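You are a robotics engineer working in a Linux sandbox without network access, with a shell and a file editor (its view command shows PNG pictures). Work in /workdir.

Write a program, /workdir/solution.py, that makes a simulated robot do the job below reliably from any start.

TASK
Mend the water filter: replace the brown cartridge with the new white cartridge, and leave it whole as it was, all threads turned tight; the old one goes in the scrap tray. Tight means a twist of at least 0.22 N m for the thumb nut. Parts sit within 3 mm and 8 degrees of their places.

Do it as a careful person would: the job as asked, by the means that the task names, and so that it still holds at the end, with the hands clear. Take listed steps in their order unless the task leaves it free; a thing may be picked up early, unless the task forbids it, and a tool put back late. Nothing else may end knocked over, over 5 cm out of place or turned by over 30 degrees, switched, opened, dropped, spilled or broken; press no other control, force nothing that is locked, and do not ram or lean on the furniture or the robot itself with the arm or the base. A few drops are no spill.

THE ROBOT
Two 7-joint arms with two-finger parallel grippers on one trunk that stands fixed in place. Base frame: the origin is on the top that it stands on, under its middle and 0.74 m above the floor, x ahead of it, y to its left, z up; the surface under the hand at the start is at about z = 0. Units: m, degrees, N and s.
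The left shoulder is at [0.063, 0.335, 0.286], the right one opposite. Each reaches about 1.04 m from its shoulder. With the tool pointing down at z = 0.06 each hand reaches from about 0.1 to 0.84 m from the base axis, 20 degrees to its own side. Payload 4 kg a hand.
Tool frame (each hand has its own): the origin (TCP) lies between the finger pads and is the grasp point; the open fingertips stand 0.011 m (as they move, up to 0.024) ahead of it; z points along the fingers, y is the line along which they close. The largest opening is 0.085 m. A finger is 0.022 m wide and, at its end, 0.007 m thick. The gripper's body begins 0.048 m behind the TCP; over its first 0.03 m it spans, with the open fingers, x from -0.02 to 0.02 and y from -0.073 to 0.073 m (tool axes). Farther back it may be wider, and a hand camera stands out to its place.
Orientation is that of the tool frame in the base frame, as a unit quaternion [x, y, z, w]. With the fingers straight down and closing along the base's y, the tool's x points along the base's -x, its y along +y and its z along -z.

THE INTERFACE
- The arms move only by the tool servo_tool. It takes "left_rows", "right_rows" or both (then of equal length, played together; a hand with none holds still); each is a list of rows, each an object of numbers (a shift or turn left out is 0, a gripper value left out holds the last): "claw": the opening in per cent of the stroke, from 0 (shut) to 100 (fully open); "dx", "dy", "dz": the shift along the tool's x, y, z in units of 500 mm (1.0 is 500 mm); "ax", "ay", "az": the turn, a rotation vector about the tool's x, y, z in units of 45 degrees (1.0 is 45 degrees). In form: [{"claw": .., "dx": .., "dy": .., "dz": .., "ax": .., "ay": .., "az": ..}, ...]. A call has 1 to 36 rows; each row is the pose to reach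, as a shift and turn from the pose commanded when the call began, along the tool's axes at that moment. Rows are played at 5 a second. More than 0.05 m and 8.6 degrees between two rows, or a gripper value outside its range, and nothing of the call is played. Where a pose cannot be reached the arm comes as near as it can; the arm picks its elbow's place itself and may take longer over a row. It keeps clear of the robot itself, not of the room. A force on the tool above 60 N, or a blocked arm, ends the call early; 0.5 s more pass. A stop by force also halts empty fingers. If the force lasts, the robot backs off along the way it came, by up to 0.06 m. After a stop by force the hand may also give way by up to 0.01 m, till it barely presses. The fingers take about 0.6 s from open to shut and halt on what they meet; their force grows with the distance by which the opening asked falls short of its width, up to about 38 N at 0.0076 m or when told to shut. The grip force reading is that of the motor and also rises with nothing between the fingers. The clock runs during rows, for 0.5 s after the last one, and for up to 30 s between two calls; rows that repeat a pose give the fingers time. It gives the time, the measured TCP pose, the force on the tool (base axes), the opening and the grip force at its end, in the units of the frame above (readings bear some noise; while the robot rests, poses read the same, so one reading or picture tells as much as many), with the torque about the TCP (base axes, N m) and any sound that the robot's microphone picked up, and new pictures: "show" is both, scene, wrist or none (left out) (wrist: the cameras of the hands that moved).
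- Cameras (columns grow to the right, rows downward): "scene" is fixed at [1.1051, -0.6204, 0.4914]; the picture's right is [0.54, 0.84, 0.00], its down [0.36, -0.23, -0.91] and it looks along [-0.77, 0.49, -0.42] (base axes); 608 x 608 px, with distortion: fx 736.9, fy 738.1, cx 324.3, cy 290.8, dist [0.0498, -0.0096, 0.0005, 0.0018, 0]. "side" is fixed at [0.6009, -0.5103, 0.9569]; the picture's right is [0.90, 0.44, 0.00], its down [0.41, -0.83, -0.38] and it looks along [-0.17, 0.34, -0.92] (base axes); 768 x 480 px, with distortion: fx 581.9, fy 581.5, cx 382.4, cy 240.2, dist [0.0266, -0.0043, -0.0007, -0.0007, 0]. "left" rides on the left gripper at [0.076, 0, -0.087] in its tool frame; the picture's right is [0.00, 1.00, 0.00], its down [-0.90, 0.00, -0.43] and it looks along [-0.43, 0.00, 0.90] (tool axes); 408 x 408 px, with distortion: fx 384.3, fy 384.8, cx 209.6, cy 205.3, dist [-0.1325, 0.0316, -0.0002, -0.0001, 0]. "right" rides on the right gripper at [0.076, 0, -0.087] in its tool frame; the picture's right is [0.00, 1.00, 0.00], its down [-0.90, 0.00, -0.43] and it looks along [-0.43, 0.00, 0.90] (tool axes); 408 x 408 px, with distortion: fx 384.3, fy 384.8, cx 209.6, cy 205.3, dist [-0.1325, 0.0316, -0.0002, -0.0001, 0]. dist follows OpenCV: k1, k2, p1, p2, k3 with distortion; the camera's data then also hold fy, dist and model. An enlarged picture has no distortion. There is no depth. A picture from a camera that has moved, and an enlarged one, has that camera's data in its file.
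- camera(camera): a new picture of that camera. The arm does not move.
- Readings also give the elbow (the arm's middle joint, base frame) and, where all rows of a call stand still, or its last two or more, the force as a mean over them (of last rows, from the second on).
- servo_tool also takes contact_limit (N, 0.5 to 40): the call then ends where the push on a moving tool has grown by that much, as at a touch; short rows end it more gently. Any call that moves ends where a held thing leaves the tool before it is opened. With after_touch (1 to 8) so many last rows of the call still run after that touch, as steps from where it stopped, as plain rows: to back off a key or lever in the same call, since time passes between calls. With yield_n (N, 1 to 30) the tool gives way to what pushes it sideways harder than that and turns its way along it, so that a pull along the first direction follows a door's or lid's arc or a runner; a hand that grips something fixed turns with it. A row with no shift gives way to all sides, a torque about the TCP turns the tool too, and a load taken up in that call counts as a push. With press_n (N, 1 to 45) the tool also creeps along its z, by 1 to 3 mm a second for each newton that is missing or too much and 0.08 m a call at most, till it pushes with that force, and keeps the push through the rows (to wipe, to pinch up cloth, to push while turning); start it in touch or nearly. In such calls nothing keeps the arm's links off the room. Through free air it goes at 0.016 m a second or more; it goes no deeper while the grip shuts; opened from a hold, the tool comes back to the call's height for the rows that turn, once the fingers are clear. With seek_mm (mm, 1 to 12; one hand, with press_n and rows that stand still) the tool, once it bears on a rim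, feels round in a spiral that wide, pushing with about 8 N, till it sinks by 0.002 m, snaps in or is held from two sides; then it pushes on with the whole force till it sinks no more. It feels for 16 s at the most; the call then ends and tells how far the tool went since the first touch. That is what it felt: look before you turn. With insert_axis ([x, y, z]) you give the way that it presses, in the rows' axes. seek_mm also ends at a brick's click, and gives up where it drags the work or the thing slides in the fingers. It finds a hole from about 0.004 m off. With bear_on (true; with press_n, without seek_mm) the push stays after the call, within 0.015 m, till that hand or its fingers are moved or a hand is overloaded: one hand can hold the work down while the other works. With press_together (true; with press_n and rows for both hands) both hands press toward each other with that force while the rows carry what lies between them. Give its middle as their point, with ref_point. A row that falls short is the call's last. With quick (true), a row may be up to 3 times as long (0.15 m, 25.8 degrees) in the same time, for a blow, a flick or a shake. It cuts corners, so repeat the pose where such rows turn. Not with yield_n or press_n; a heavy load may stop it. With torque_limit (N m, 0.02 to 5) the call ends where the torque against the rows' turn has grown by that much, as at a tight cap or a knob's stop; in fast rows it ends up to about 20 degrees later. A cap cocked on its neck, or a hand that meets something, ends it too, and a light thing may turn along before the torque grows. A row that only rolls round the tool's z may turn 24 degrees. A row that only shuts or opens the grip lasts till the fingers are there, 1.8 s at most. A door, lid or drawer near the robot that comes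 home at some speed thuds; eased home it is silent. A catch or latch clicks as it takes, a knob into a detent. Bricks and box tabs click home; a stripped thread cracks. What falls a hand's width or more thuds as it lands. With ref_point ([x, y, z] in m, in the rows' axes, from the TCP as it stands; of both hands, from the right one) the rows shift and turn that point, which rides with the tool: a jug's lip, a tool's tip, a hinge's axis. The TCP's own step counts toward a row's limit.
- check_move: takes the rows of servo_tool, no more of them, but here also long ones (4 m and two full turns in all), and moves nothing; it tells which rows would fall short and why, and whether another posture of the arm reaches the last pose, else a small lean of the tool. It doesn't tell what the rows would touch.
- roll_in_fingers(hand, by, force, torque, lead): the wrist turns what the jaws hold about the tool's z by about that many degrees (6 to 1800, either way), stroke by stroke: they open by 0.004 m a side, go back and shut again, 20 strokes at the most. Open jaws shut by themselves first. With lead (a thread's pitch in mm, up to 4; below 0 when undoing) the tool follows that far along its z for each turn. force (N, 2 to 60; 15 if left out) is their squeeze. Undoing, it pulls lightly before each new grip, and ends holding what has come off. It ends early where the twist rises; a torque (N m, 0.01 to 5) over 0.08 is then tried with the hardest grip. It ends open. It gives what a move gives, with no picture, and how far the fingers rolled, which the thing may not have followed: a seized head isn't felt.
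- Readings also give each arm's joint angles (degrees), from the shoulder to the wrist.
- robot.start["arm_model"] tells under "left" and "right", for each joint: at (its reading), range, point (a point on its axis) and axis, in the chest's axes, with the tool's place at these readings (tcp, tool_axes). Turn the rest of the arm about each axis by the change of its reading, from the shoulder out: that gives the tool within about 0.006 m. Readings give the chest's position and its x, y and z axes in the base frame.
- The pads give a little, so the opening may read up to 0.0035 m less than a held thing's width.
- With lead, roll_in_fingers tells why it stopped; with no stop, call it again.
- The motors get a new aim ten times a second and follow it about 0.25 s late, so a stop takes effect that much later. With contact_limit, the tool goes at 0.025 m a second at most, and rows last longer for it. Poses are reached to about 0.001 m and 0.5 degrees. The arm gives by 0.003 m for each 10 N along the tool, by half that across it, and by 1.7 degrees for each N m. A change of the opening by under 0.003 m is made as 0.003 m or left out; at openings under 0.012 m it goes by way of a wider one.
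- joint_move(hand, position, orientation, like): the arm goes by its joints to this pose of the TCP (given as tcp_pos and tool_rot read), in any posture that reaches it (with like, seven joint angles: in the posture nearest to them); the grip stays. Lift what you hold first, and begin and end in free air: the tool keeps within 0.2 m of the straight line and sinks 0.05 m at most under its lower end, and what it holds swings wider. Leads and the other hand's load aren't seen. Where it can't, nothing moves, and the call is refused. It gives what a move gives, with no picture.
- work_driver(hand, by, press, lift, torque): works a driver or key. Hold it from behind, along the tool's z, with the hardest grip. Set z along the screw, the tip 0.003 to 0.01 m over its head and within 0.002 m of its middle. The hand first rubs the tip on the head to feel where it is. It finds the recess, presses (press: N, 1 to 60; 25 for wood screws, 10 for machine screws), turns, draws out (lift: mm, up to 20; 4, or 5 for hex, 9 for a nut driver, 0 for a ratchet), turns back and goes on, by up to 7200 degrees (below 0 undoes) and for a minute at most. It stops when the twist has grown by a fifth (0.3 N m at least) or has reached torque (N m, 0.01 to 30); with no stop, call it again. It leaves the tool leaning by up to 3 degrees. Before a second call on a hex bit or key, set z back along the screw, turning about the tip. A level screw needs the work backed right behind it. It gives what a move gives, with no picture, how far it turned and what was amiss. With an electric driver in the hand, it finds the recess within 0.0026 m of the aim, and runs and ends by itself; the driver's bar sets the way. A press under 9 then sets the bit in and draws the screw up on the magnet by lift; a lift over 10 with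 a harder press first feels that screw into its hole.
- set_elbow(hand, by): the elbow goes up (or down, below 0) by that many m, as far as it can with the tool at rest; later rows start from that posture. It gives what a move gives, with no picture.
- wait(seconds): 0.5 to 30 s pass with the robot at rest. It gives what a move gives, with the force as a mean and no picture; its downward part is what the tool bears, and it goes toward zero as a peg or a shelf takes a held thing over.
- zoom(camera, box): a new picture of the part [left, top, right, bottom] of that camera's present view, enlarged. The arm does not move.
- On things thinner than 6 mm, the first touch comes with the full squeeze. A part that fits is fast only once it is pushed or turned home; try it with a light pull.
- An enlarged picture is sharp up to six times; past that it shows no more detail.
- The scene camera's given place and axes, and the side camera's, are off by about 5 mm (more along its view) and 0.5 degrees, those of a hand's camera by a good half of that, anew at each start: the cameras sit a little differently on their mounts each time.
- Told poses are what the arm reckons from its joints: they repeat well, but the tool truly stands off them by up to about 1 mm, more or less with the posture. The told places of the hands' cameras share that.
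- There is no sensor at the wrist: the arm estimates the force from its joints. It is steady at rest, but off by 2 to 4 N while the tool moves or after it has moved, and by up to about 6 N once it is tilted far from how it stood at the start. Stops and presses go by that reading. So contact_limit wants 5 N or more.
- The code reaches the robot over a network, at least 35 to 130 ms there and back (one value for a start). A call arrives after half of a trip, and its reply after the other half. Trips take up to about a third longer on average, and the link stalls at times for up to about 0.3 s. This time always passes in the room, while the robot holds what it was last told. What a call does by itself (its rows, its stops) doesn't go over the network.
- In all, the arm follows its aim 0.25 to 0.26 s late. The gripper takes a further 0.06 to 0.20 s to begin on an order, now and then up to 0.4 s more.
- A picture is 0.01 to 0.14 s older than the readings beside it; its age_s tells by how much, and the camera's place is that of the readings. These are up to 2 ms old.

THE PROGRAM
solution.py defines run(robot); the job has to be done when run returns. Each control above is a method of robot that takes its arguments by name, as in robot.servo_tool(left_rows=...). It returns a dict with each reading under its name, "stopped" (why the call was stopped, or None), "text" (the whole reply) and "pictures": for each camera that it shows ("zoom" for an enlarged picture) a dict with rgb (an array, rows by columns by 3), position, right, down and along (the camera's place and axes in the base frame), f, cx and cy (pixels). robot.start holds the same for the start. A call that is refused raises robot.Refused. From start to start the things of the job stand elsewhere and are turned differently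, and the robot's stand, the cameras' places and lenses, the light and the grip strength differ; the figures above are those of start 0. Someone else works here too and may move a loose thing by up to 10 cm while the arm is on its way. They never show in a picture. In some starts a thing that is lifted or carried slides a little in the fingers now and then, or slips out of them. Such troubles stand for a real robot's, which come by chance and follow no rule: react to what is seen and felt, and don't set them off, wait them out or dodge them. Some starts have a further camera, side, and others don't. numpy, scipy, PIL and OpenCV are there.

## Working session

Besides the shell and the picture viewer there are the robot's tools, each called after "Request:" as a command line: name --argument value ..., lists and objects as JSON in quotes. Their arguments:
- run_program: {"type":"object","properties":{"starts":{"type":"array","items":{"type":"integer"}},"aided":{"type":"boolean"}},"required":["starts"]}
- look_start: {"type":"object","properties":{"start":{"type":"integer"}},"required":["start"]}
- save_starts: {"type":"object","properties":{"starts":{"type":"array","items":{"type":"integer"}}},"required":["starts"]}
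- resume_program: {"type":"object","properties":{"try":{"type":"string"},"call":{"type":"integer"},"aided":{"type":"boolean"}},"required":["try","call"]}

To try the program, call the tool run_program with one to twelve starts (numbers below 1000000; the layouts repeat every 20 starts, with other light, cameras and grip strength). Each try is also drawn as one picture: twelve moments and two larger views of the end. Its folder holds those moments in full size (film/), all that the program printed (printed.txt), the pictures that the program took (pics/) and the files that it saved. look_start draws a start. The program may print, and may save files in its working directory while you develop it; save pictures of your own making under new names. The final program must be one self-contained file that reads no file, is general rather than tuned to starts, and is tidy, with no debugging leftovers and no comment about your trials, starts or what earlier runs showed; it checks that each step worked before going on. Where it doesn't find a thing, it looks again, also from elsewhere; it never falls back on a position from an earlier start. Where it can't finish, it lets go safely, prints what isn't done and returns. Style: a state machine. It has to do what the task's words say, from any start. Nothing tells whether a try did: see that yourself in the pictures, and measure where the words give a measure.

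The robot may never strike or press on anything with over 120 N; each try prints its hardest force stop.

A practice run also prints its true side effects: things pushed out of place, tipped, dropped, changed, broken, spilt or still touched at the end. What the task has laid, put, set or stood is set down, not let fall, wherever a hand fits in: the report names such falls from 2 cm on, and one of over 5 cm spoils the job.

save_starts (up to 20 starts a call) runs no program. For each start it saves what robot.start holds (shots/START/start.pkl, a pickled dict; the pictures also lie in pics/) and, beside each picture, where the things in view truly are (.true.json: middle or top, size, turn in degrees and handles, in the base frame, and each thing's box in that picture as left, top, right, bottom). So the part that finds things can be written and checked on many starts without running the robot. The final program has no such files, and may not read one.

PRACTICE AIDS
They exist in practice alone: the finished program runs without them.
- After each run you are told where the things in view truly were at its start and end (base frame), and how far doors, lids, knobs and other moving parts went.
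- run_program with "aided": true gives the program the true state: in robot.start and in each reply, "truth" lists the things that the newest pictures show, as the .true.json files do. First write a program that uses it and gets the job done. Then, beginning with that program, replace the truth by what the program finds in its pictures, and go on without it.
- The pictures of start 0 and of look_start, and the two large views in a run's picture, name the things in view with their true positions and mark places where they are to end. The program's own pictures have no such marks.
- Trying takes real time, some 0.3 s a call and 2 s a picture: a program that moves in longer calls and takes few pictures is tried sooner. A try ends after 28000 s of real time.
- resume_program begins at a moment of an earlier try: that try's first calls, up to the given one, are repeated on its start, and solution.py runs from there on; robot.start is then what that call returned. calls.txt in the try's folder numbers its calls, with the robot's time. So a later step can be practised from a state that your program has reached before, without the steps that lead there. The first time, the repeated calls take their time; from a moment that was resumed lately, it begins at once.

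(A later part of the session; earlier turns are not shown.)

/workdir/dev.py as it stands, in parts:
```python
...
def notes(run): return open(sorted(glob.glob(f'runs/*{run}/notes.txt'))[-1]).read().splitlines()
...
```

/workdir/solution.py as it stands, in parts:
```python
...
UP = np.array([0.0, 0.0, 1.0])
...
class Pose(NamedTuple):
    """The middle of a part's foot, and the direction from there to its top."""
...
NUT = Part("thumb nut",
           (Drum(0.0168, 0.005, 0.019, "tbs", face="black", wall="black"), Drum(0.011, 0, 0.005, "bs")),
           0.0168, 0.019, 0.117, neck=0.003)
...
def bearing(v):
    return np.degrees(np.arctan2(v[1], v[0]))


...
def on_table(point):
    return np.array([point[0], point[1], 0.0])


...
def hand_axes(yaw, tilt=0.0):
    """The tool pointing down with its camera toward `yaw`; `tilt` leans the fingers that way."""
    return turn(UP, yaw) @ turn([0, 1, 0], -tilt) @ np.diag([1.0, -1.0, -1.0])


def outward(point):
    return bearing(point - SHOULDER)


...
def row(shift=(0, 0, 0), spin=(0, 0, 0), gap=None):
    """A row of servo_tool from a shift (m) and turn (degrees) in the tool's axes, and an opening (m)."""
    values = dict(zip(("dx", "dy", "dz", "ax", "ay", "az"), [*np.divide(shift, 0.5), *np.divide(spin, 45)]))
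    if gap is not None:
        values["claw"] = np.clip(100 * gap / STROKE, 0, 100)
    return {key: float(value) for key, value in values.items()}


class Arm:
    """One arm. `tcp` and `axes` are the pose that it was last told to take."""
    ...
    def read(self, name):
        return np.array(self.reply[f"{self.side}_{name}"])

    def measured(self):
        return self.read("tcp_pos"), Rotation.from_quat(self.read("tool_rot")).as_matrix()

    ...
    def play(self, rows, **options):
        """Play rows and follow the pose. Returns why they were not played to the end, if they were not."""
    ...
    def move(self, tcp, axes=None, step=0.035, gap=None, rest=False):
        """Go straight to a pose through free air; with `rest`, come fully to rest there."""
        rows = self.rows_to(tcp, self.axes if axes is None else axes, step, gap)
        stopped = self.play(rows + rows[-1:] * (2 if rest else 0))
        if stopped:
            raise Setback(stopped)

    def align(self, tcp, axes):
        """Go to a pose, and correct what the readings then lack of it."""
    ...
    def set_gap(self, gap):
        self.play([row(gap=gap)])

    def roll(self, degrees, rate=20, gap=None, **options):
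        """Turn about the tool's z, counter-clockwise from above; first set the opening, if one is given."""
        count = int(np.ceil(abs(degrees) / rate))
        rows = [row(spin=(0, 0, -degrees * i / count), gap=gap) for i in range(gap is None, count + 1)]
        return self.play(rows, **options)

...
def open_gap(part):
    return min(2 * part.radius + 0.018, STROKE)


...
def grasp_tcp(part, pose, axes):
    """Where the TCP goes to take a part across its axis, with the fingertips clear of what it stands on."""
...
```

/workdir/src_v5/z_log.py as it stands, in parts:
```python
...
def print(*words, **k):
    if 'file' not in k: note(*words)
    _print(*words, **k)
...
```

```bash
cd /workdir && cat > x3.py <<'E'
def _probe(robot):
    out = open('notes.txt', 'a')
    def say(*a): print(*a, file=out, flush=True)
    arm = Arm(robot, 'right')
    def things(fresh=True):
        return {t['name']: t for t in (robot.camera(camera='right') if fresh else arm.reply)['truth']}
    site = np.array([0.556, -0.114, 0.0]); axes = hand_axes(outward(site))
    arm.move(on_table(arm.tcp) + 0.3 * UP); arm.move(site + 0.2 * UP, axes, gap=open_gap(NUT), rest=True)
    nut = things()['thumb nut']; site = on_table(nut['centre'])
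    def grip():
        y = things()['thumb nut']['yaw'] + 15; y += 30 * round((outward(site) - y) / 30)
        axes = hand_axes(y); tcp = grasp_tcp(NUT, Pose(site + NUT.seat * UP, UP), axes)
        arm.align(tcp, axes); arm.set_gap(0); arm.play([row()] * 3)
    def yaws():
        t = things(False); return [t[n]['yaw'] if n in t else np.nan for n in ('thumb nut', 'filter base')]
    arm.move(site + 0.16 * UP); grip(); things()
    def sweep(tag, step, count):
        for i in range(count):
            arm.play([row(spin=(0, 0, -step))])
            hand = bearing(arm.measured()[1][:, 0])
            say(tag, *yaws(), round(hand, 2), round(bearing(arm.axes[:, 0]) - hand, 2), arm.read('torque')[2], arm.read('contact_force')[2], arm.gap,
                [l for l in arm.reply['text'].splitlines() if 'sound' in l or 'hear' in l] or '')
    sweep('ccw0', 0.6, 45); arm.roll(25, rate=5)
    for k in (1, 2):
        arm.set_gap(open_gap(NUT)); grip()
        sweep(f'cw{k}', -0.8, 85)
        arm.set_gap(open_gap(NUT)); grip()
        sweep(f'ccw{k}', 0.8, 45); y = yaws(); arm.roll(65 - (y[0] - y[1]), rate=5)
    arm.set_gap(open_gap(NUT)); arm.move(arm.tcp + 0.1 * UP)
run = _probe
E
cat final_v1.py x3.py > solution.py
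```

```text
(no output)
```

Request:
resume_program --try "034_start314" --call 431 --aided true

```text
start 314: the program ran to its end; ended at 1066 s after 348 calls; force stops 0; side effects: none; picture: runs/037_start314/film.png
truly, at the start (base frame, m): filter base middle [0.555, -0.107, 0.065], turned -25.0 degrees; white cartridge middle [0.799, -0.064, 0.048], turned 65.0 degrees; sealing collar middle [0.556, -0.114, 0.105], turned -25.0 degrees; filter housing middle [0.556, -0.114, 0.07], turned -25.0 degrees; thumb nut middle [0.556, -0.114, 0.127], turned -25.0 degrees; brown cartridge middle [0.556, -0.114, 0.06], turned -25.0 degrees; scrap top [0.271, -0.075, 0.004], turned 2.0 degrees; filter leaflet middle [0.53, 0.115, 0.133], turned 0.0 degrees; teal shorts middle [0.524, 0.322, 0.031], its own corners (two of the hem, then the upper outer ends) [[0.491, 0.269, 0.001], [0.591, 0.23, 0.001], [0.593, 0.406, 0.001], [0.462, 0.349, 0.002]], the middle of its top edge [0.439, 0.407, 0.001], 20% lying open; scrap tray middle [0.271, -0.075, 0.015], turned 2.0 degrees
truly, at the end (base frame, m): filter base middle [0.555, -0.106, 0.065], turned -30.0 degrees; white cartridge middle [0.556, -0.114, 0.06], turned 63.0 degrees; sealing collar middle [0.556, -0.113, 0.105], turned -24.0 degrees; filter housing middle [0.555, -0.113, 0.07], turned -31.0 degrees; thumb nut middle [0.555, -0.113, 0.127], turned 35.0 degrees; brown cartridge middle [0.284, -0.081, 0.042], turned 0.0 degrees; scrap top [0.271, -0.075, 0.004], turned 2.0 degrees; filter leaflet middle [0.53, 0.115, 0.133], turned 0.0 degrees; small blue board middle [0.785, -0.096, 0.005], turned 13.0 degrees; scrap tray middle [0.271, -0.075, 0.015], turned 2.0 degrees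; drip hose middle [0.83, 0.025, 0.003]; teal shorts middle [0.524, 0.322, 0.031], its own corners (two of the hem, then the upper outer ends) [[0.491, 0.269, 0.001], [0.591, 0.23, 0.001], [0.593, 0.406, 0.001], [0.462, 0.349, 0.002]], the middle of its top edge [0.439, 0.407, 0.001], 20% lying open; drip hose middle [0.83, 0.078, 0.003]
```

```bash
cd /workdir && cp final_v1.py solution.py; python3 - <<'E'
import numpy as np,cv2
R=[l.split() for l in open('runs/037_start314/notes.txt')]
print(len(R),[r for r in R if len(r)>8][:3])
for tag in dict.fromkeys(r[0] for r in R):
    a=np.array([[float(x) for x in r[1:8]] for r in R if r[0]==tag])
    print(tag)
    for i in range(0,len(a),5):
        b=a[i:i+5]; print(f'  rel {np.mean(b[:,0]-b[:,1]):6.1f} base {b[-1,1]:.0f} hand-nut {np.mean(b[:,2]-b[:,0]):6.1f} tq {b[:,4].mean():5.2f}±{b[:,4].std():.2f} lag/1.7 {b[:,3].mean()/1.7:5.2f} fz {b[:,5].mean():4.1f} gap {b[:,6].mean()*1000:.1f}')
E
```

```text
305 []
ccw0
  rel   17.8 base -25 hand-nut   44.6 tq -0.11±0.21 lag/1.7  0.21 fz  1.0 gap 32.9
  rel   20.6 base -25 hand-nut   44.9 tq  0.07±0.22 lag/1.7  0.18 fz  1.7 gap 32.9
  rel   23.6 base -25 hand-nut   45.0 tq  0.08±0.14 lag/1.7  0.10 fz  1.4 gap 32.9
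  rel   26.4 base -25 hand-nut   45.1 tq  0.17±0.09 lag/1.7  0.15 fz  1.6 gap 32.9
  rel   29.4 base -25 hand-nut   45.3 tq  0.12±0.12 lag/1.7  0.06 fz  1.5 gap 32.9
  rel   32.4 base -25 hand-nut   45.3 tq  0.18±0.06 lag/1.7  0.05 fz  1.0 gap 32.9
  rel   35.4 base -25 hand-nut   45.4 tq  0.11±0.06 lag/1.7  0.01 fz -0.4 gap 32.9
  rel   38.4 base -25 hand-nut   45.4 tq  0.14±0.02 lag/1.7  0.01 fz  0.2 gap 32.9
  rel   41.4 base -25 hand-nut   45.3 tq  0.08±0.01 lag/1.7  0.03 fz  0.3 gap 32.9
cw1
  rel   65.4 base -25 hand-nut  -14.7 tq  0.11±0.00 lag/1.7 -0.07 fz  0.4 gap 32.9
  rel   61.2 base -25 hand-nut  -14.4 tq -0.01±0.06 lag/1.7 -0.10 fz -0.0 gap 32.9
  rel   57.4 base -25 hand-nut  -14.6 tq -0.02±0.04 lag/1.7 -0.12 fz  0.5 gap 32.9
  rel   53.4 base -25 hand-nut  -14.7 tq -0.05±0.04 lag/1.7 -0.08 fz  0.9 gap 32.9
  rel   49.4 base -25 hand-nut  -14.6 tq  0.03±0.01 lag/1.7 -0.12 fz -0.3 gap 32.9
  rel   45.4 base -25 hand-nut  -14.6 tq -0.03±0.03 lag/1.7 -0.13 fz  0.9 gap 32.9
  rel   41.6 base -25 hand-nut  -14.8 tq  0.00±0.03 lag/1.7 -0.12 fz -0.5 gap 32.9
  rel   37.4 base -25 hand-nut  -14.6 tq  0.11±0.08 lag/1.7 -0.13 fz  0.8 gap 32.9
  rel   33.6 base -25 hand-nut  -14.8 tq  0.06±0.08 lag/1.7 -0.12 fz  1.0 gap 32.9
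  rel   29.6 base -25 hand-nut  -14.7 tq  0.03±0.11 lag/1.7 -0.16 fz  0.9 gap 32.9
  rel   25.8 base -25 hand-nut  -14.9 tq  0.19±0.15 lag/1.7 -0.20 fz  0.1 gap 32.9
  rel   22.6 base -25 hand-nut  -15.4 tq  0.27±0.16 lag/1.7 -0.35 fz  0.7 gap 32.9
  rel   19.4 base -25 hand-nut  -15.9 tq  0.30±0.10 lag/1.7 -0.53 fz  2.2 gap 32.9
  rel   15.8 base -25 hand-nut  -16.4 tq  0.36±0.03 lag/1.7 -0.49 fz  0.8 gap 32.9
  rel   12.8 base -25 hand-nut  -17.0 tq  0.50±0.04 lag/1.7 -0.68 fz -1.0 gap 33.3
  rel   10.0 base -26 hand-nut  -17.8 tq  0.55±0.10 lag/1.7 -0.70 fz  0.5 gap 33.3
  rel    8.6 base -27 hand-nut  -19.0 tq  0.52±0.04 lag/1.7 -0.73 fz  1.3 gap 33.3
ccw1
  rel    8.6 base -27 hand-nut   45.9 tq -0.46±0.06 lag/1.7  0.51 fz  0.0 gap 32.9
  rel   11.8 base -27 hand-nut   46.8 tq -0.43±0.02 lag/1.7  0.45 fz  0.5 gap 33.0
  rel   14.8 base -26 hand-nut   47.2 tq -0.20±0.16 lag/1.7  0.34 fz  1.2 gap 33.3
  rel   18.4 base -26 hand-nut   47.3 tq -0.32±0.08 lag/1.7  0.39 fz  1.0 gap 33.3
  rel   22.6 base -26 hand-nut   47.3 tq -0.19±0.10 lag/1.7  0.30 fz  1.0 gap 33.3
  rel   27.0 base -26 hand-nut   47.1 tq -0.11±0.13 lag/1.7  0.20 fz  0.8 gap 33.3
  rel   31.2 base -26 hand-nut   47.0 tq -0.02±0.10 lag/1.7  0.13 fz  1.4 gap 33.3
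  rel   35.2 base -26 hand-nut   47.1 tq -0.00±0.04 lag/1.7  0.08 fz  1.5 gap 33.3
  rel   39.4 base -26 hand-nut   46.8 tq  0.02±0.07 lag/1.7  0.10 fz  1.6 gap 33.3
cw2
  rel   62.8 base -26 hand-nut  -14.8 tq  0.18±0.02 lag/1.7 -0.22 fz  0.5 gap 32.9
  rel   58.6 base -26 hand-nut  -14.8 tq  0.16±0.02 lag/1.7 -0.14 fz  0.4 gap 32.9
  rel   54.6 base -26 hand-nut  -14.6 tq  0.12±0.03 lag/1.7 -0.23 fz  0.1 gap 32.9
  rel   50.6 base -26 hand-nut  -14.7 tq  0.10±0.02 lag/1.7 -0.17 fz  0.7 gap 32.9
  rel   46.4 base -26 hand-nut  -14.6 tq  0.00±0.04 lag/1.7 -0.13 fz  1.3 gap 32.9
  rel   42.6 base -26 hand-nut  -14.7 tq -0.01±0.01 lag/1.7 -0.15 fz  1.0 gap 32.9
  rel   38.8 base -26 hand-nut  -14.9 tq  0.01±0.12 lag/1.7 -0.18 fz  1.3 gap 32.9
  rel   34.6 base -26 hand-nut  -14.7 tq  0.06±0.07 lag/1.7 -0.21 fz  0.3 gap 32.9
  rel   30.8 base -26 hand-nut  -14.8 tq  0.13±0.10 lag/1.7 -0.23 fz  1.0 gap 32.9
  rel   27.2 base -26 hand-nut  -15.1 tq  0.22±0.08 lag/1.7 -0.31 fz  0.5 gap 32.9
  rel   23.6 base -26 hand-nut  -15.2 tq  0.32±0.07 lag/1.7 -0.47 fz  0.0 gap 32.9
  rel   20.2 base -26 hand-nut  -15.6 tq  0.43±0.09 lag/1.7 -0.57 fz  0.5 gap 32.9
  rel   16.8 base -26 hand-nut  -16.2 tq  0.46±0.08 lag/1.7 -0.58 fz  1.6 gap 32.9
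  rel   14.6 base -27 hand-nut  -16.8 tq  0.33±0.10 lag/1.7 -0.69 fz  1.9 gap 33.2
  rel   12.0 base -28 hand-nut  -17.5 tq  0.44±0.08 lag/1.7 -0.78 fz  0.9 gap 33.3
  rel   10.2 base -30 hand-nut  -18.5 tq  0.45±0.05 lag/1.7 -0.74 fz  1.1 gap 33.3
  rel    8.4 base -31 hand-nut  -19.3 tq  0.55±0.08 lag/1.7 -0.75 fz  0.9 gap 33.3
ccw2
  rel    8.8 base -31 hand-nut   45.5 tq -0.50±0.09 lag/1.7  0.67 fz  2.5 gap 32.9
  rel   12.0 base -31 hand-nut   46.4 tq -0.43±0.05 lag/1.7  0.56 fz  3.2 gap 32.9
  rel   15.4 base -31 hand-nut   47.0 tq -0.46±0.07 lag/1.7  0.56 fz  1.9 gap 33.3
  rel   19.2 base -30 hand-nut   46.9 tq -0.34±0.11 lag/1.7  0.52 fz  2.1 gap 33.3
  rel   23.0 base -30 hand-nut   46.8 tq -0.21±0.10 lag/1.7  0.34 fz  0.8 gap 33.3
  rel   27.0 base -30 hand-nut   47.0 tq -0.23±0.12 lag/1.7  0.23 fz  1.2 gap 33.3
  rel   31.2 base -30 hand-nut   46.8 tq  0.06±0.09 lag/1.7  0.21 fz  1.0 gap 33.1
  rel   35.2 base -30 hand-nut   46.8 tq  0.11±0.07 lag/1.7  0.22 fz  0.5 gap 32.9
  rel   39.6 base -30 hand-nut   46.5 tq -0.06±0.01 lag/1.7  0.16 fz  1.2 gap 32.9
```

```bash
cd /workdir && cp final_v1.py solution.py && cmp solution.py runs/034_start300/solution.py && echo identical
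```

```text
identical
```

Request:
run_program --starts '[401,405,406,408,411,412,415,416,418,420,423,427]'

```text
start 401: the program ran to its end; ended at 708 s after 421 calls; force stops 0; side effects: none; picture: runs/038_start401/film.png
truly, at the start (base frame, m): filter base middle [0.5, -0.208, 0.065], turned -41.0 degrees; white cartridge middle [0.722, -0.104, 0.048], turned 136.0 degrees; sealing collar middle [0.499, -0.215, 0.105], turned -41.0 degrees; filter housing middle [0.499, -0.215, 0.07], turned -41.0 degrees; thumb nut middle [0.499, -0.215, 0.127], turned -41.0 degrees; brown cartridge middle [0.499, -0.215, 0.06], turned -41.0 degrees; scrap top [0.287, -0.079, 0.004], turned 6.0 degrees; filter leaflet middle [0.533, 0.112, 0.133], turned 0.0 degrees; scrap tray middle [0.287, -0.079, 0.015], turned 6.0 degrees
truly, at the end (base frame, m): filter base middle [0.5, -0.208, 0.065], turned -41.0 degrees; white cartridge middle [0.499, -0.215, 0.06], turned 132.0 degrees; sealing collar middle [0.499, -0.214, 0.105], turned -36.0 degrees; filter housing middle [0.499, -0.214, 0.07], turned -42.0 degrees; thumb nut middle [0.499, -0.215, 0.127], turned -113.0 degrees; brown cartridge middle [0.287, -0.076, 0.042], turned -8.0 degrees; scrap top [0.287, -0.079, 0.004], turned 6.0 degrees; scrap tray middle [0.287, -0.079, 0.015], turned 6.0 degrees; filter leaflet middle [0.533, 0.112, 0.133], turned 0.0 degrees; teal shorts middle [0.524, 0.322, 0.031], its own corners (two of the hem, then the upper outer ends) [[0.491, 0.269, 0.001], [0.591, 0.23, 0.001], [0.593, 0.406, 0.001], [0.462, 0.349, 0.002]], the middle of its top edge [0.439, 0.407, 0.001], 20% lying open
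Done: the white cartridge is in, the thumb nut is tight and the brown cartridge is in the scrap tray.

start 405: the program ran to its end; ended at 719 s after 428 calls; force stops 0; side effects: none; picture: runs/038_start405/film.png
truly, at the start (base frame, m): filter base middle [0.551, -0.089, 0.065], turned -4.0 degrees; white cartridge middle [0.738, -0.102, 0.048], turned -10.0 degrees; sealing collar middle [0.555, -0.096, 0.105], turned -4.0 degrees; filter housing middle [0.555, -0.096, 0.07], turned -4.0 degrees; thumb nut middle [0.555, -0.096, 0.127], turned -4.0 degrees; brown cartridge middle [0.555, -0.096, 0.06], turned -4.0 degrees; scrap top [0.314, -0.126, 0.004], turned 30.0 degrees; filter leaflet middle [0.504, 0.108, 0.133], turned 1.0 degrees; scrap tray middle [0.314, -0.126, 0.015], turned 30.0 degrees; teal shorts middle [0.524, 0.322, 0.031], its own corners (two of the hem, then the upper outer ends) [[0.491, 0.269, 0.001], [0.591, 0.23, 0.001], [0.593, 0.406, 0.001], [0.462, 0.349, 0.002]], the middle of its top edge [0.439, 0.407, 0.001], 20% lying open
truly, at the end (base frame, m): filter base middle [0.551, -0.089, 0.065], turned -4.0 degrees; white cartridge middle [0.554, -0.095, 0.06], turned -3.0 degrees; sealing collar middle [0.554, -0.096, 0.105], turned -17.0 degrees; filter housing middle [0.554, -0.095, 0.07], turned -7.0 degrees; thumb nut middle [0.555, -0.096, 0.127], turned 32.0 degrees; brown cartridge middle [0.319, -0.119, 0.042], turned 9.0 degrees; scrap top [0.314, -0.126, 0.004], turned 30.0 degrees; scrap tray middle [0.314, -0.126, 0.015], turned 30.0 degrees; filter leaflet middle [0.504, 0.108, 0.133], turned 1.0 degrees; teal shorts middle [0.524, 0.322, 0.031], its own corners (two of the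 hem, then the upper outer ends) [[0.491, 0.269, 0.001], [0.591, 0.23, 0.001], [0.593, 0.406, 0.001], [0.462, 0.349, 0.002]], the middle of its top edge [0.439, 0.407, 0.001], 20% lying open
Done: the white cartridge is in, the thumb nut is tight and the brown cartridge is in the scrap tray.

start 406: the program ran to its end; ended at 711 s after 412 calls; force stops 0; side effects: none; picture: runs/038_start406/film.png
truly, at the start (base frame, m): filter base middle [0.51, -0.152, 0.065], turned -5.0 degrees; white cartridge middle [0.766, -0.157, 0.048], turned 176.0 degrees; sealing collar middle [0.514, -0.158, 0.105], turned -5.0 degrees; filter housing middle [0.514, -0.158, 0.07], turned -5.0 degrees; thumb nut middle [0.514, -0.158, 0.127], turned -5.0 degrees; brown cartridge middle [0.514, -0.158, 0.06], turned -5.0 degrees; scrap top [0.227, -0.135, 0.004], turned -18.0 degrees; filter leaflet middle [0.459, 0.107, 0.133], turned -1.0 degrees; scrap tray middle [0.227, -0.135, 0.015], turned -18.0 degrees; teal shorts middle [0.474, 0.322, 0.031], its own corners (two of the hem, then the upper outer ends) [[0.441, 0.269, 0.001], [0.541, 0.23, 0.001], [0.543, 0.406, 0.001], [0.412, 0.349, 0.002]], the middle of its top edge [0.389, 0.407, 0.001], 20% lying open
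truly, at the end (base frame, m): filter base middle [0.51, -0.152, 0.065], turned -5.0 degrees; white cartridge middle [0.514, -0.159, 0.06], turned -157.0 degrees; sealing collar middle [0.514, -0.159, 0.105], turned 0.0 degrees; filter housing middle [0.514, -0.158, 0.07], turned -5.0 degrees; thumb nut middle [0.514, -0.158, 0.127], turned -73.0 degrees; brown cartridge middle [0.24, -0.137, 0.042], turned 22.0 degrees; scrap top [0.227, -0.135, 0.004], turned -18.0 degrees; scrap tray middle [0.227, -0.135, 0.015], turned -18.0 degrees; filter leaflet middle [0.459, 0.107, 0.133], turned -1.0 degrees; teal shorts middle [0.474, 0.322, 0.031], its own corners (two of the hem, then the upper outer ends) [[0.441, 0.269, 0.001], [0.541, 0.23, 0.001], [0.543, 0.406, 0.001], [0.412, 0.349, 0.002]], the middle of its top edge [0.389, 0.407, 0.001], 20% lying open
Done: the white cartridge is in, the thumb nut is tight and the brown cartridge is in the scrap tray.

start 408: the program ran to its end; ended at 791 s after 468 calls; force stops 0; side effects: none; picture: runs/038_start408/film.png
truly, at the start (base frame, m): filter base middle [0.562, -0.262, 0.065], turned -48.0 degrees; white cartridge middle [0.873, -0.232, 0.02], turned 19.0 degrees; sealing collar middle [0.56, -0.269, 0.105], turned -48.0 degrees; filter housing middle [0.56, -0.269, 0.07], turned -48.0 degrees; thumb nut middle [0.56, -0.269, 0.127], turned -48.0 degrees; brown cartridge middle [0.56, -0.269, 0.06], turned -48.0 degrees; scrap top [0.296, -0.199, 0.004], turned -26.0 degrees; filter leaflet middle [0.53, 0.065, 0.133], turned 0.0 degrees; small blue board middle [0.761, -0.127, 0.005], turned -2.0 degrees; teal shorts middle [0.524, 0.272, 0.031], its own corners (two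 of the hem, then the upper outer ends) [[0.491, 0.219, 0.001], [0.591, 0.18, 0.001], [0.593, 0.356, 0.001], [0.462, 0.299, 0.002]], the middle of its top edge [0.439, 0.357, 0.001], 20% lying open; drip hose middle [0.83, -0.025, 0.003]; drip hose middle [0.83, 0.028, 0.003]; scrap tray middle [0.296, -0.199, 0.015], turned -26.0 degrees
truly, at the end (base frame, m): filter base middle [0.562, -0.262, 0.065], turned -48.0 degrees; white cartridge middle [0.56, -0.27, 0.06], turned 94.0 degrees; sealing collar middle [0.56, -0.269, 0.105], turned -48.0 degrees; filter housing middle [0.56, -0.269, 0.07], turned -54.0 degrees; thumb nut middle [0.56, -0.269, 0.127], turned -117.0 degrees; brown cartridge middle [0.308, -0.213, 0.042], turned -30.0 degrees; scrap top [0.296, -0.199, 0.004], turned -26.0 degrees; scrap tray middle [0.296, -0.199, 0.015], turned -26.0 degrees; filter leaflet middle [0.53, 0.065, 0.133], turned 0.0 degrees; teal shorts middle [0.524, 0.272, 0.031], its own corners (two of the hem, then the upper outer ends) [[0.491, 0.219, 0.001], [0.591, 0.18, 0.001], [0.593, 0.356, 0.001], [0.462, 0.299, 0.002]], the middle of its top edge [0.439, 0.357, 0.001], 20% lying open; small blue board middle [0.761, -0.127, 0.005], turned -2.0 degrees
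Setback in FETCH: the hand met something on its way to the housing
Done: the white cartridge is in, the thumb nut is tight and the brown cartridge is in the scrap tray.

start 411: the program ran to its end; ended at 811 s after 466 calls; force stops 0; side effects: none; picture: runs/038_start411/film.png
truly, at the start (base frame, m): filter base middle [0.505, -0.195, 0.065], turned 58.0 degrees; white cartridge middle [0.748, -0.139, 0.048], turned 128.0 degrees; sealing collar middle [0.512, -0.195, 0.105], turned 58.0 degrees; filter housing middle [0.512, -0.195, 0.07], turned 58.0 degrees; thumb nut middle [0.512, -0.195, 0.127], turned 58.0 degrees; brown cartridge middle [0.512, -0.195, 0.06], turned 58.0 degrees; scrap top [0.23, -0.09, 0.004], turned -9.0 degrees; filter leaflet middle [0.474, 0.104, 0.133], turned -2.0 degrees; small blue board middle [0.746, -0.088, 0.005], turned -3.0 degrees; drip hose middle [0.78, 0.025, 0.003]; drip hose middle [0.78, 0.078, 0.003]; teal shorts middle [0.474, 0.322, 0.031], its own corners (two of the hem, then the upper outer ends) [[0.441, 0.269, 0.001], [0.541, 0.23, 0.001], [0.543, 0.406, 0.001], [0.412, 0.349, 0.002]], the middle of its top edge [0.389, 0.407, 0.001], 20% lying open; scrap tray middle [0.23, -0.09, 0.015], turned -9.0 degrees
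truly, at the end (base frame, m): filter base middle [0.504, -0.195, 0.065], turned 57.0 degrees; white cartridge middle [0.511, -0.195, 0.06], turned -150.0 degrees; sealing collar middle [0.511, -0.196, 0.105], turned 59.0 degrees; filter housing middle [0.511, -0.195, 0.07], turned 55.0 degrees; thumb nut middle [0.511, -0.195, 0.127], turned 95.0 degrees; brown cartridge middle [0.237, -0.095, 0.042], turned 96.0 degrees; scrap top [0.23, -0.09, 0.004], turned -9.0 degrees; scrap tray middle [0.23, -0.09, 0.015], turned -9.0 degrees; filter leaflet middle [0.473, 0.108, 0.133], turned -1.0 degrees; teal shorts middle [0.474, 0.322, 0.031], its own corners (two of the hem, then the upper outer ends) [[0.441, 0.269, 0.001], [0.541, 0.23, 0.001], [0.543, 0.406, 0.001], [0.412, 0.349, 0.002]], the middle of its top edge [0.389, 0.407, 0.001], 20% lying open
Setback in FIT: stopped in row 4 (right hand): the held thing left the tool; the commanded pose is now the measured one
Done: the white cartridge is in, the thumb nut is tight and the brown cartridge is in the scrap tray.

start 412: the program ran to its end; ended at 723 s after 423 calls; force stops 0; side effects: none; picture: runs/038_start412/film.png
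truly, at the start (base frame, m): filter base middle [0.508, -0.193, 0.065], turned -5.0 degrees; white cartridge middle [0.764, -0.101, 0.048], turned 116.0 degrees; sealing collar middle [0.512, -0.2, 0.105], turned -5.0 degrees; filter housing middle [0.512, -0.2, 0.07], turned -5.0 degrees; thumb nut middle [0.512, -0.2, 0.127], turned -5.0 degrees; brown cartridge middle [0.512, -0.2, 0.06], turned -5.0 degrees; scrap top [0.232, -0.138, 0.004], turned 11.0 degrees; filter leaflet middle [0.48, 0.115, 0.133], turned 0.0 degrees; teal shorts middle [0.474, 0.322, 0.031], its own corners (two of the hem, then the upper outer ends) [[0.441, 0.269, 0.001], [0.541, 0.23, 0.001], [0.543, 0.406, 0.001], [0.412, 0.349, 0.002]], the middle of its top edge [0.389, 0.407, 0.001], 20% lying open; drip hose middle [0.78, 0.078, 0.003]; scrap tray middle [0.232, -0.138, 0.015], turned 11.0 degrees; drip hose middle [0.78, 0.025, 0.003]; small blue board middle [0.704, -0.114, 0.005], turned 10.0 degrees
truly, at the end (base frame, m): filter base middle [0.508, -0.193, 0.065], turned -5.0 degrees; white cartridge middle [0.511, -0.2, 0.06], turned 119.0 degrees; sealing collar middle [0.511, -0.2, 0.105], turned -2.0 degrees; filter housing middle [0.511, -0.2, 0.07], turned -6.0 degrees; thumb nut middle [0.511, -0.2, 0.127], turned -81.0 degrees; brown cartridge middle [0.237, -0.133, 0.042], turned 32.0 degrees; scrap top [0.232, -0.138, 0.004], turned 11.0 degrees; scrap tray middle [0.232, -0.138, 0.015], turned 11.0 degrees; filter leaflet middle [0.48, 0.115, 0.133], turned 0.0 degrees; teal shorts middle [0.474, 0.322, 0.031], its own corners (two of the hem, then the upper outer ends) [[0.441, 0.269, 0.001], [0.541, 0.23, 0.001], [0.543, 0.406, 0.001], [0.412, 0.349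, 0.002]], the middle of its top edge [0.389, 0.407, 0.001], 20% lying open
Done: the white cartridge is in, the thumb nut is tight and the brown cartridge is in the scrap tray.

start 415: the program ran to its end; ended at 708 s after 403 calls; force stops 0; side effects: none; picture: runs/038_start415/film.png
truly, at the start (base frame, m): filter base middle [0.499, -0.142, 0.065], turned -1.0 degrees; white cartridge middle [0.703, -0.158, 0.048], turned -71.0 degrees; sealing collar middle [0.502, -0.148, 0.105], turned -1.0 degrees; filter housing middle [0.502, -0.148, 0.07], turned -1.0 degrees; thumb nut middle [0.502, -0.148, 0.127], turned -1.0 degrees; brown cartridge middle [0.502, -0.148, 0.06], turned -1.0 degrees; scrap top [0.232, -0.094, 0.004], turned -3.0 degrees; filter leaflet middle [0.48, 0.115, 0.133], turned 0.0 degrees; drip hose middle [0.78, 0.078, 0.003]; drip hose middle [0.78, 0.025, 0.003]; small blue board middle [0.723, -0.131, 0.005], turned -10.0 degrees; scrap tray middle [0.232, -0.094, 0.015], turned -3.0 degrees
truly, at the end (base frame, m): filter base middle [0.498, -0.142, 0.065], turned -1.0 degrees; white cartridge middle [0.502, -0.149, 0.06], turned -64.0 degrees; sealing collar middle [0.502, -0.148, 0.105], turned 0.0 degrees; filter housing middle [0.502, -0.148, 0.07], turned -1.0 degrees; thumb nut middle [0.502, -0.148, 0.127], turned -69.0 degrees; brown cartridge middle [0.239, -0.093, 0.042], turned 30.0 degrees; scrap top [0.232, -0.094, 0.004], turned -3.0 degrees; filter leaflet middle [0.48, 0.115, 0.133], turned 0.0 degrees; small blue board middle [0.723, -0.131, 0.005], turned -10.0 degrees
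Done: the white cartridge is in, the thumb nut is tight and the brown cartridge is in the scrap tray.

start 416: the program ran to its end; ended at 706 s after 407 calls; force stops 0; side effects: none; picture: runs/038_start416/film.png
truly, at the start (base frame, m): filter base middle [0.466, -0.208, 0.065], turned 46.0 degrees; white cartridge middle [0.687, -0.084, 0.048], turned -170.0 degrees; sealing collar middle [0.473, -0.21, 0.105], turned 46.0 degrees; filter housing middle [0.473, -0.21, 0.07], turned 46.0 degrees; thumb nut middle [0.473, -0.21, 0.127], turned 46.0 degrees; brown cartridge middle [0.473, -0.21, 0.06], turned 46.0 degrees; scrap top [0.23, -0.135, 0.004], turned -4.0 degrees; filter leaflet middle [0.48, 0.065, 0.133], turned 0.0 degrees
truly, at the end (base frame, m): filter base middle [0.466, -0.208, 0.065], turned 46.0 degrees; white cartridge middle [0.473, -0.21, 0.06], turned -175.0 degrees; sealing collar middle [0.473, -0.21, 0.105], turned 47.0 degrees; filter housing middle [0.474, -0.209, 0.07], turned 45.0 degrees; thumb nut middle [0.473, -0.21, 0.127], turned 88.0 degrees; brown cartridge middle [0.248, -0.136, 0.042], turned 76.0 degrees; scrap top [0.23, -0.135, 0.004], turned -4.0 degrees; scrap tray middle [0.23, -0.135, 0.015], turned -4.0 degrees; filter leaflet middle [0.48, 0.065, 0.133], turned 0.0 degrees; teal shorts middle [0.474, 0.272, 0.031], its own corners (two of the hem, then the upper outer ends) [[0.441, 0.219, 0.001], [0.541, 0.18, 0.001], [0.543, 0.356, 0.001], [0.412, 0.299, 0.002]], the middle of its top edge [0.389, 0.357, 0.001], 20% lying open
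Done: the white cartridge is in, the thumb nut is tight and the brown cartridge is in the scrap tray.

start 418: the program ran to its end; ended at 769 s after 442 calls; force stops 0; side effects: none; picture: runs/038_start418/film.png
truly, at the start (base frame, m): filter base middle [0.513, -0.15, 0.065], turned 65.0 degrees; white cartridge middle [0.76, -0.064, 0.048], turned 161.0 degrees; sealing collar middle [0.52, -0.149, 0.105], turned 65.0 degrees; filter housing middle [0.52, -0.149, 0.07], turned 65.0 degrees; thumb nut middle [0.52, -0.149, 0.127], turned 65.0 degrees; brown cartridge middle [0.52, -0.149, 0.06], turned 65.0 degrees; scrap top [0.249, -0.118, 0.004], turned -4.0 degrees; filter leaflet middle [0.469, 0.107, 0.133], turned -2.0 degrees; teal shorts middle [0.474, 0.322, 0.031], its own corners (two of the hem, then the upper outer ends) [[0.441, 0.269, 0.001], [0.541, 0.23, 0.001], [0.543, 0.406, 0.001], [0.412, 0.349, 0.002]], the middle of its top edge [0.389, 0.407, 0.001], 20% lying open; drip hose middle [0.78, 0.078, 0.003]; drip hose middle [0.78, 0.025, 0.003]; small blue board middle [0.722, -0.111, 0.005], turned 13.0 degrees; scrap tray middle [0.249, -0.118, 0.015], turned -4.0 degrees
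truly, at the end (base frame, m): filter base middle [0.513, -0.15, 0.065], turned 65.0 degrees; white cartridge middle [0.52, -0.15, 0.06], turned 156.0 degrees; sealing collar middle [0.52, -0.149, 0.105], turned 95.0 degrees; filter housing middle [0.52, -0.149, 0.07], turned 65.0 degrees; thumb nut middle [0.52, -0.149, 0.127], turned -135.0 degrees; brown cartridge middle [0.232, -0.117, 0.042], turned 95.0 degrees; scrap top [0.249, -0.118, 0.004], turned -4.0 degrees; scrap tray middle [0.249, -0.118, 0.015], turned -4.0 degrees; filter leaflet middle [0.469, 0.107, 0.133], turned -2.0 degrees; teal shorts middle [0.474, 0.322, 0.031], its own corners (two of the hem, then the upper outer ends) [[0.441, 0.269, 0.001], [0.541, 0.23, 0.001], [0.543, 0.406, 0.001], [0.412, 0.349, 0.002]], the middle of its top edge [0.389, 0.407, 0.001], 20% lying open
Done: the white cartridge is in, the thumb nut is tight and the brown cartridge is in the scrap tray.

start 420: the program ran to its end; ended at 721 s after 425 calls; force stops 0; side effects: none; picture: runs/038_start420/film.png
truly, at the start (base frame, m): filter base middle [0.447, -0.212, 0.065], turned -30.0 degrees; white cartridge middle [0.685, -0.202, 0.019], turned -5.0 degrees; sealing collar middle [0.447, -0.219, 0.105], turned -30.0 degrees; filter housing middle [0.447, -0.219, 0.07], turned -30.0 degrees; thumb nut middle [0.447, -0.219, 0.127], turned -30.0 degrees; brown cartridge middle [0.447, -0.219, 0.06], turned -30.0 degrees; scrap top [0.217, -0.089, 0.004], turned 4.0 degrees; filter leaflet middle [0.461, 0.108, 0.133], turned 2.0 degrees; small blue board middle [0.733, -0.084, 0.005], turned -8.0 degrees; drip hose middle [0.78, 0.025, 0.003]; drip hose middle [0.78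, 0.078, 0.003]; teal shorts middle [0.474, 0.322, 0.031], its own corners (two of the hem, then the upper outer ends) [[0.441, 0.269, 0.001], [0.541, 0.23, 0.001], [0.543, 0.406, 0.001], [0.412, 0.349, 0.002]], the middle of its top edge [0.389, 0.407, 0.001], 20% lying open; hose connector middle [0.874, 0.008, 0.007], turned -89.0 degrees; scrap tray middle [0.217, -0.089, 0.015], turned 4.0 degrees; hose connector middle [0.874, 0.042, 0.007], turned 89.0 degrees
truly, at the end (base frame, m): filter base middle [0.447, -0.212, 0.065], turned -31.0 degrees; white cartridge middle [0.446, -0.219, 0.06], turned -49.0 degrees; sealing collar middle [0.446, -0.218, 0.105], turned -29.0 degrees; filter housing middle [0.446, -0.219, 0.07], turned -34.0 degrees; thumb nut middle [0.447, -0.219, 0.127], turned 6.0 degrees; brown cartridge middle [0.216, -0.09, 0.042], turned 12.0 degrees; scrap top [0.217, -0.089, 0.004], turned 4.0 degrees; scrap tray middle [0.217, -0.089, 0.015], turned 4.0 degrees; filter leaflet middle [0.461, 0.108, 0.133], turned 2.0 degrees; teal shorts middle [0.474, 0.322, 0.031], its own corners (two of the hem, then the upper outer ends) [[0.441, 0.269, 0.001], [0.541, 0.23, 0.001], [0.543, 0.406, 0.001], [0.412, 0.349, 0.002]], the middle of its top edge [0.389, 0.407, 0.001], 20% lying open
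Done: the white cartridge is in, the thumb nut is tight and the brown cartridge is in the scrap tray.

start 423: the program ran to its end; ended at 792 s after 388 calls; force stops 0; side effects: none; picture: runs/038_start423/film.png
truly, at the start (base frame, m): filter base middle [0.427, -0.168, 0.065], turned -58.0 degrees; white cartridge middle [0.715, -0.255, 0.019], turned 180.0 degrees; sealing collar middle [0.423, -0.175, 0.105], turned -58.0 degrees; filter housing middle [0.423, -0.175, 0.07], turned -58.0 degrees; thumb nut middle [0.423, -0.175, 0.127], turned -58.0 degrees; brown cartridge middle [0.423, -0.175, 0.06], turned -58.0 degrees; scrap top [0.194, -0.164, 0.004], turned -11.0 degrees; filter leaflet middle [0.43, 0.065, 0.133], turned 0.0 degrees; teal shorts middle [0.424, 0.272, 0.031], its own corners (two of the hem, then the upper outer ends) [[0.391, 0.219, 0.001], [0.491, 0.18, 0.001], [0.493, 0.356, 0.001], [0.362, 0.299, 0.002]], the middle of its top edge [0.339, 0.357, 0.001], 20% lying open
truly, at the end (base frame, m): filter base middle [0.427, -0.169, 0.065], turned -58.0 degrees; white cartridge middle [0.424, -0.175, 0.06], turned 68.0 degrees; sealing collar middle [0.424, -0.175, 0.105], turned -52.0 degrees; filter housing middle [0.423, -0.176, 0.07], turned -58.0 degrees; thumb nut middle [0.424, -0.175, 0.127], turned -141.0 degrees; brown cartridge middle [0.228, -0.162, 0.042], turned -36.0 degrees; scrap top [0.194, -0.164, 0.004], turned -11.0 degrees; scrap tray middle [0.194, -0.164, 0.015], turned -11.0 degrees; filter leaflet middle [0.43, 0.065, 0.133], turned 0.0 degrees; teal shorts middle [0.424, 0.272, 0.031], its own corners (two of the hem, then the upper outer ends) [[0.391, 0.219, 0.001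], [0.491, 0.18, 0.001], [0.493, 0.356, 0.001], [0.362, 0.299, 0.002]], the middle of its top edge [0.339, 0.357, 0.001], 20% lying open
Done: the white cartridge is in, the thumb nut is tight and the brown cartridge is in the scrap tray.

start 427: the program ran to its end; ended at 803 s after 465 calls; force stops 0; side effects: none; picture: runs/038_start427/film.png
truly, at the start (base frame, m): filter base middle [0.481, -0.128, 0.065], turned -30.0 degrees; white cartridge middle [0.79, -0.208, 0.02], turned 176.0 degrees; sealing collar middle [0.482, -0.135, 0.105], turned -30.0 degrees; filter housing middle [0.482, -0.135, 0.07], turned -30.0 degrees; thumb nut middle [0.482, -0.135, 0.127], turned -30.0 degrees; brown cartridge middle [0.482, -0.135, 0.06], turned -30.0 degrees; scrap top [0.256, -0.14, 0.004], turned 7.0 degrees; filter leaflet middle [0.474, 0.105, 0.133], turned -3.0 degrees; teal shorts middle [0.474, 0.322, 0.031], its own corners (two of the hem, then the upper outer ends) [[0.441, 0.269, 0.001], [0.541, 0.23, 0.001], [0.543, 0.406, 0.001], [0.412, 0.349, 0.002]], the middle of its top edge [0.389, 0.407, 0.001], 20% lying open; scrap tray middle [0.256, -0.14, 0.015], turned 7.0 degrees
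truly, at the end (base frame, m): filter base middle [0.481, -0.128, 0.065], turned -31.0 degrees; white cartridge middle [0.482, -0.136, 0.06], turned -82.0 degrees; sealing collar middle [0.481, -0.135, 0.105], turned 9.0 degrees; filter housing middle [0.481, -0.135, 0.07], turned -31.0 degrees; thumb nut middle [0.481, -0.135, 0.127], turned -102.0 degrees; brown cartridge middle [0.261, -0.141, 0.042], turned -8.0 degrees; scrap top [0.256, -0.14, 0.004], turned 7.0 degrees; scrap tray middle [0.256, -0.14, 0.015], turned 7.0 degrees; filter leaflet middle [0.474, 0.105, 0.133], turned -3.0 degrees; teal shorts middle [0.474, 0.322, 0.031], its own corners (two of the hem, then the upper outer ends) [[0.441, 0.269, 0.001], [0.541, 0.23, 0.001], [0.543, 0.406, 0.001], [0.412, 0.349, 0.002]], the middle of its top edge [0.389, 0.407, 0.001], 20% lying open
Setback in FIT: stopped in row 4 (right hand): the held thing left the tool; the commanded pose is now the measured one
Done: the white cartridge is in, the thumb nut is tight and the brown cartridge is in the scrap tray.
```

```bash
cd /workdir && cmp solution.py final_v1.py && echo same && wc -l solution.py && python3 -m py_compile solution.py && echo compiles && grep -nE "open\(|pickle|truth|imwrite|\.save\(" solution.py | head; ls -d runs/038_* 2>/dev/null; ls runs | tail -20
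```

```text
same
1791 solution.py
compiles
runs/038_start401
runs/038_start405
runs/038_start406
runs/038_start408
runs/038_start411
runs/038_start412
runs/038_start415
runs/038_start416
runs/038_start418
runs/038_start420
runs/038_start423
runs/038_start427
034_start317
034_start323
034_start327
034_start328
034_start339
035_start314
036_start314
037_start314
038_start401
038_start405
038_start406
038_start408
038_start411
038_start412
038_start415
038_start416
038_start418
038_start420
038_start423
038_start427
```

```bash
cd /workdir && python3 - <<'E'
import glob, numpy as np
from PIL import Image, ImageDraw
fs=sorted(glob.glob('runs/038_*/film.png'))
print(len(fs), Image.open(fs[0]).size)
tiles=[]
for f in fs:
    a=Image.open(f).convert('RGB').crop((120,600,520,1000))
    ImageDraw.Draw(a).text((4,4),f.split('/')[1],fill=(255,255,0))
    tiles.append(np.array(a))
m=np.vstack([np.hstack(tiles[i:i+4]) for i in range(0,12,4)])
Image.fromarray(m).save('/tmp/end038.png')
E
```

```text
12 (1280, 1000)
```

View /tmp/end038.png

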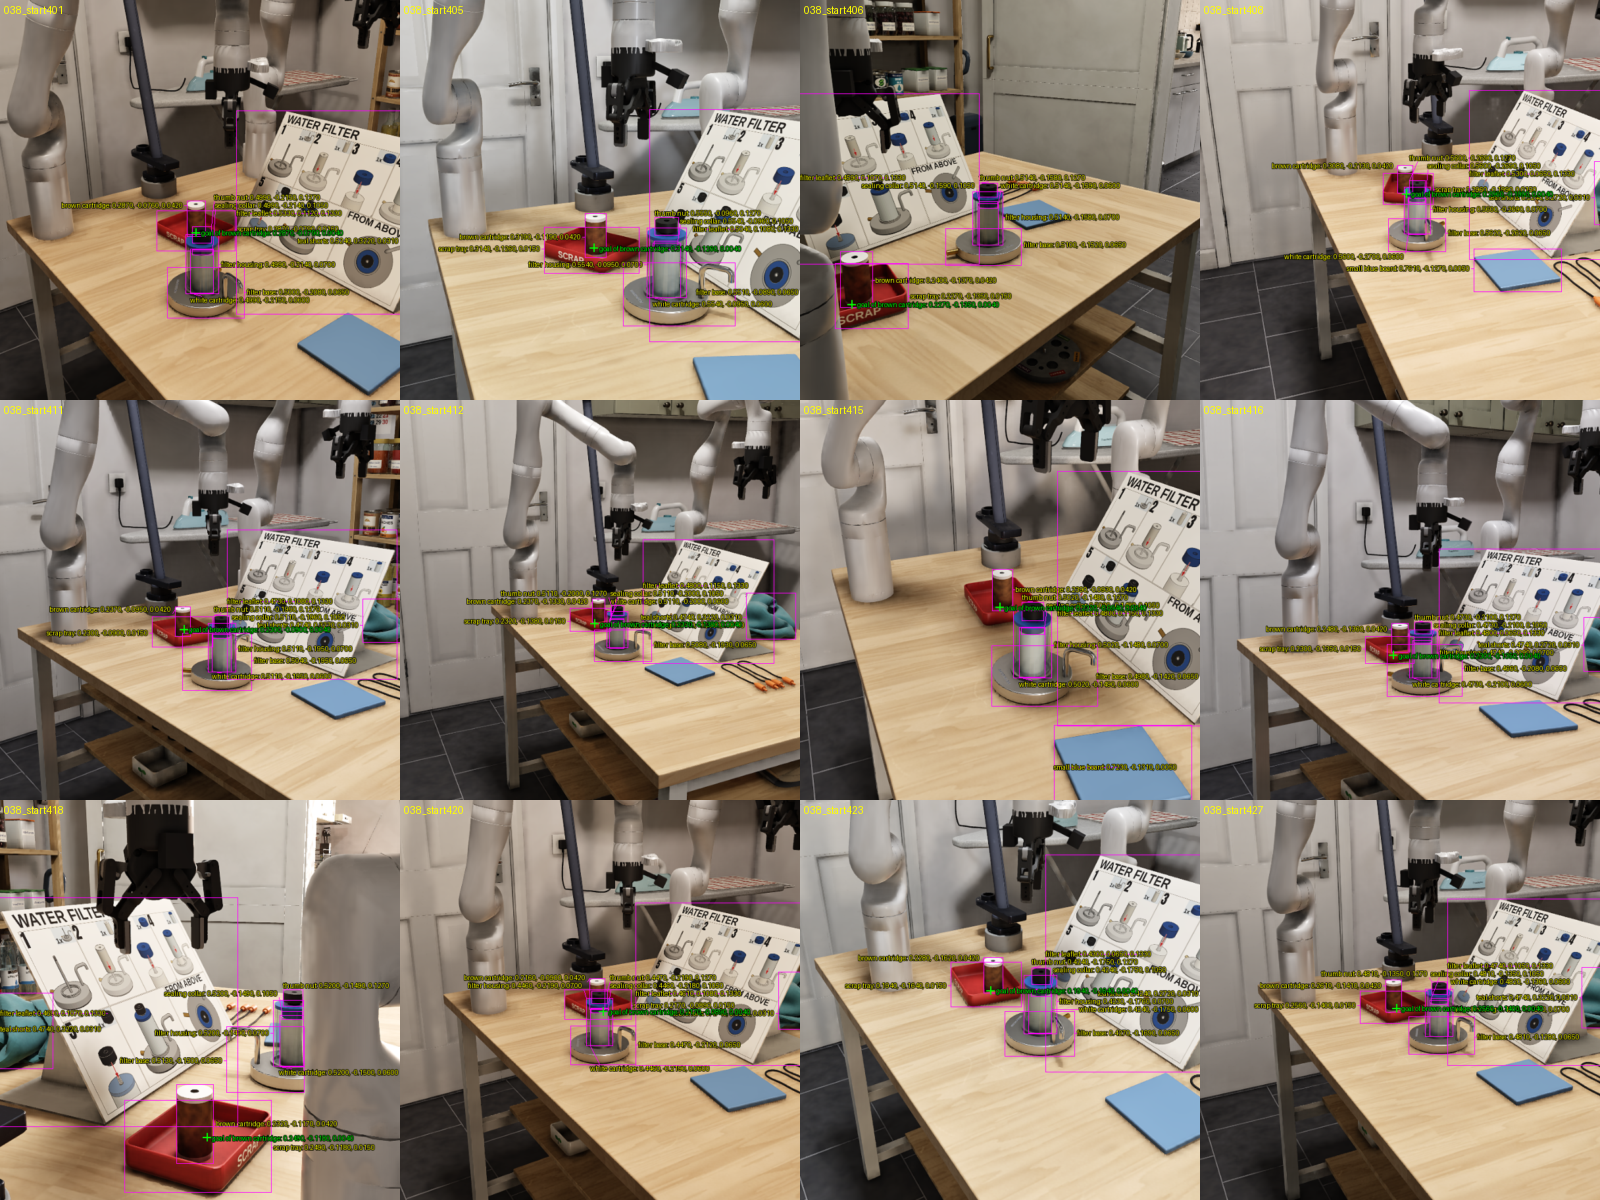

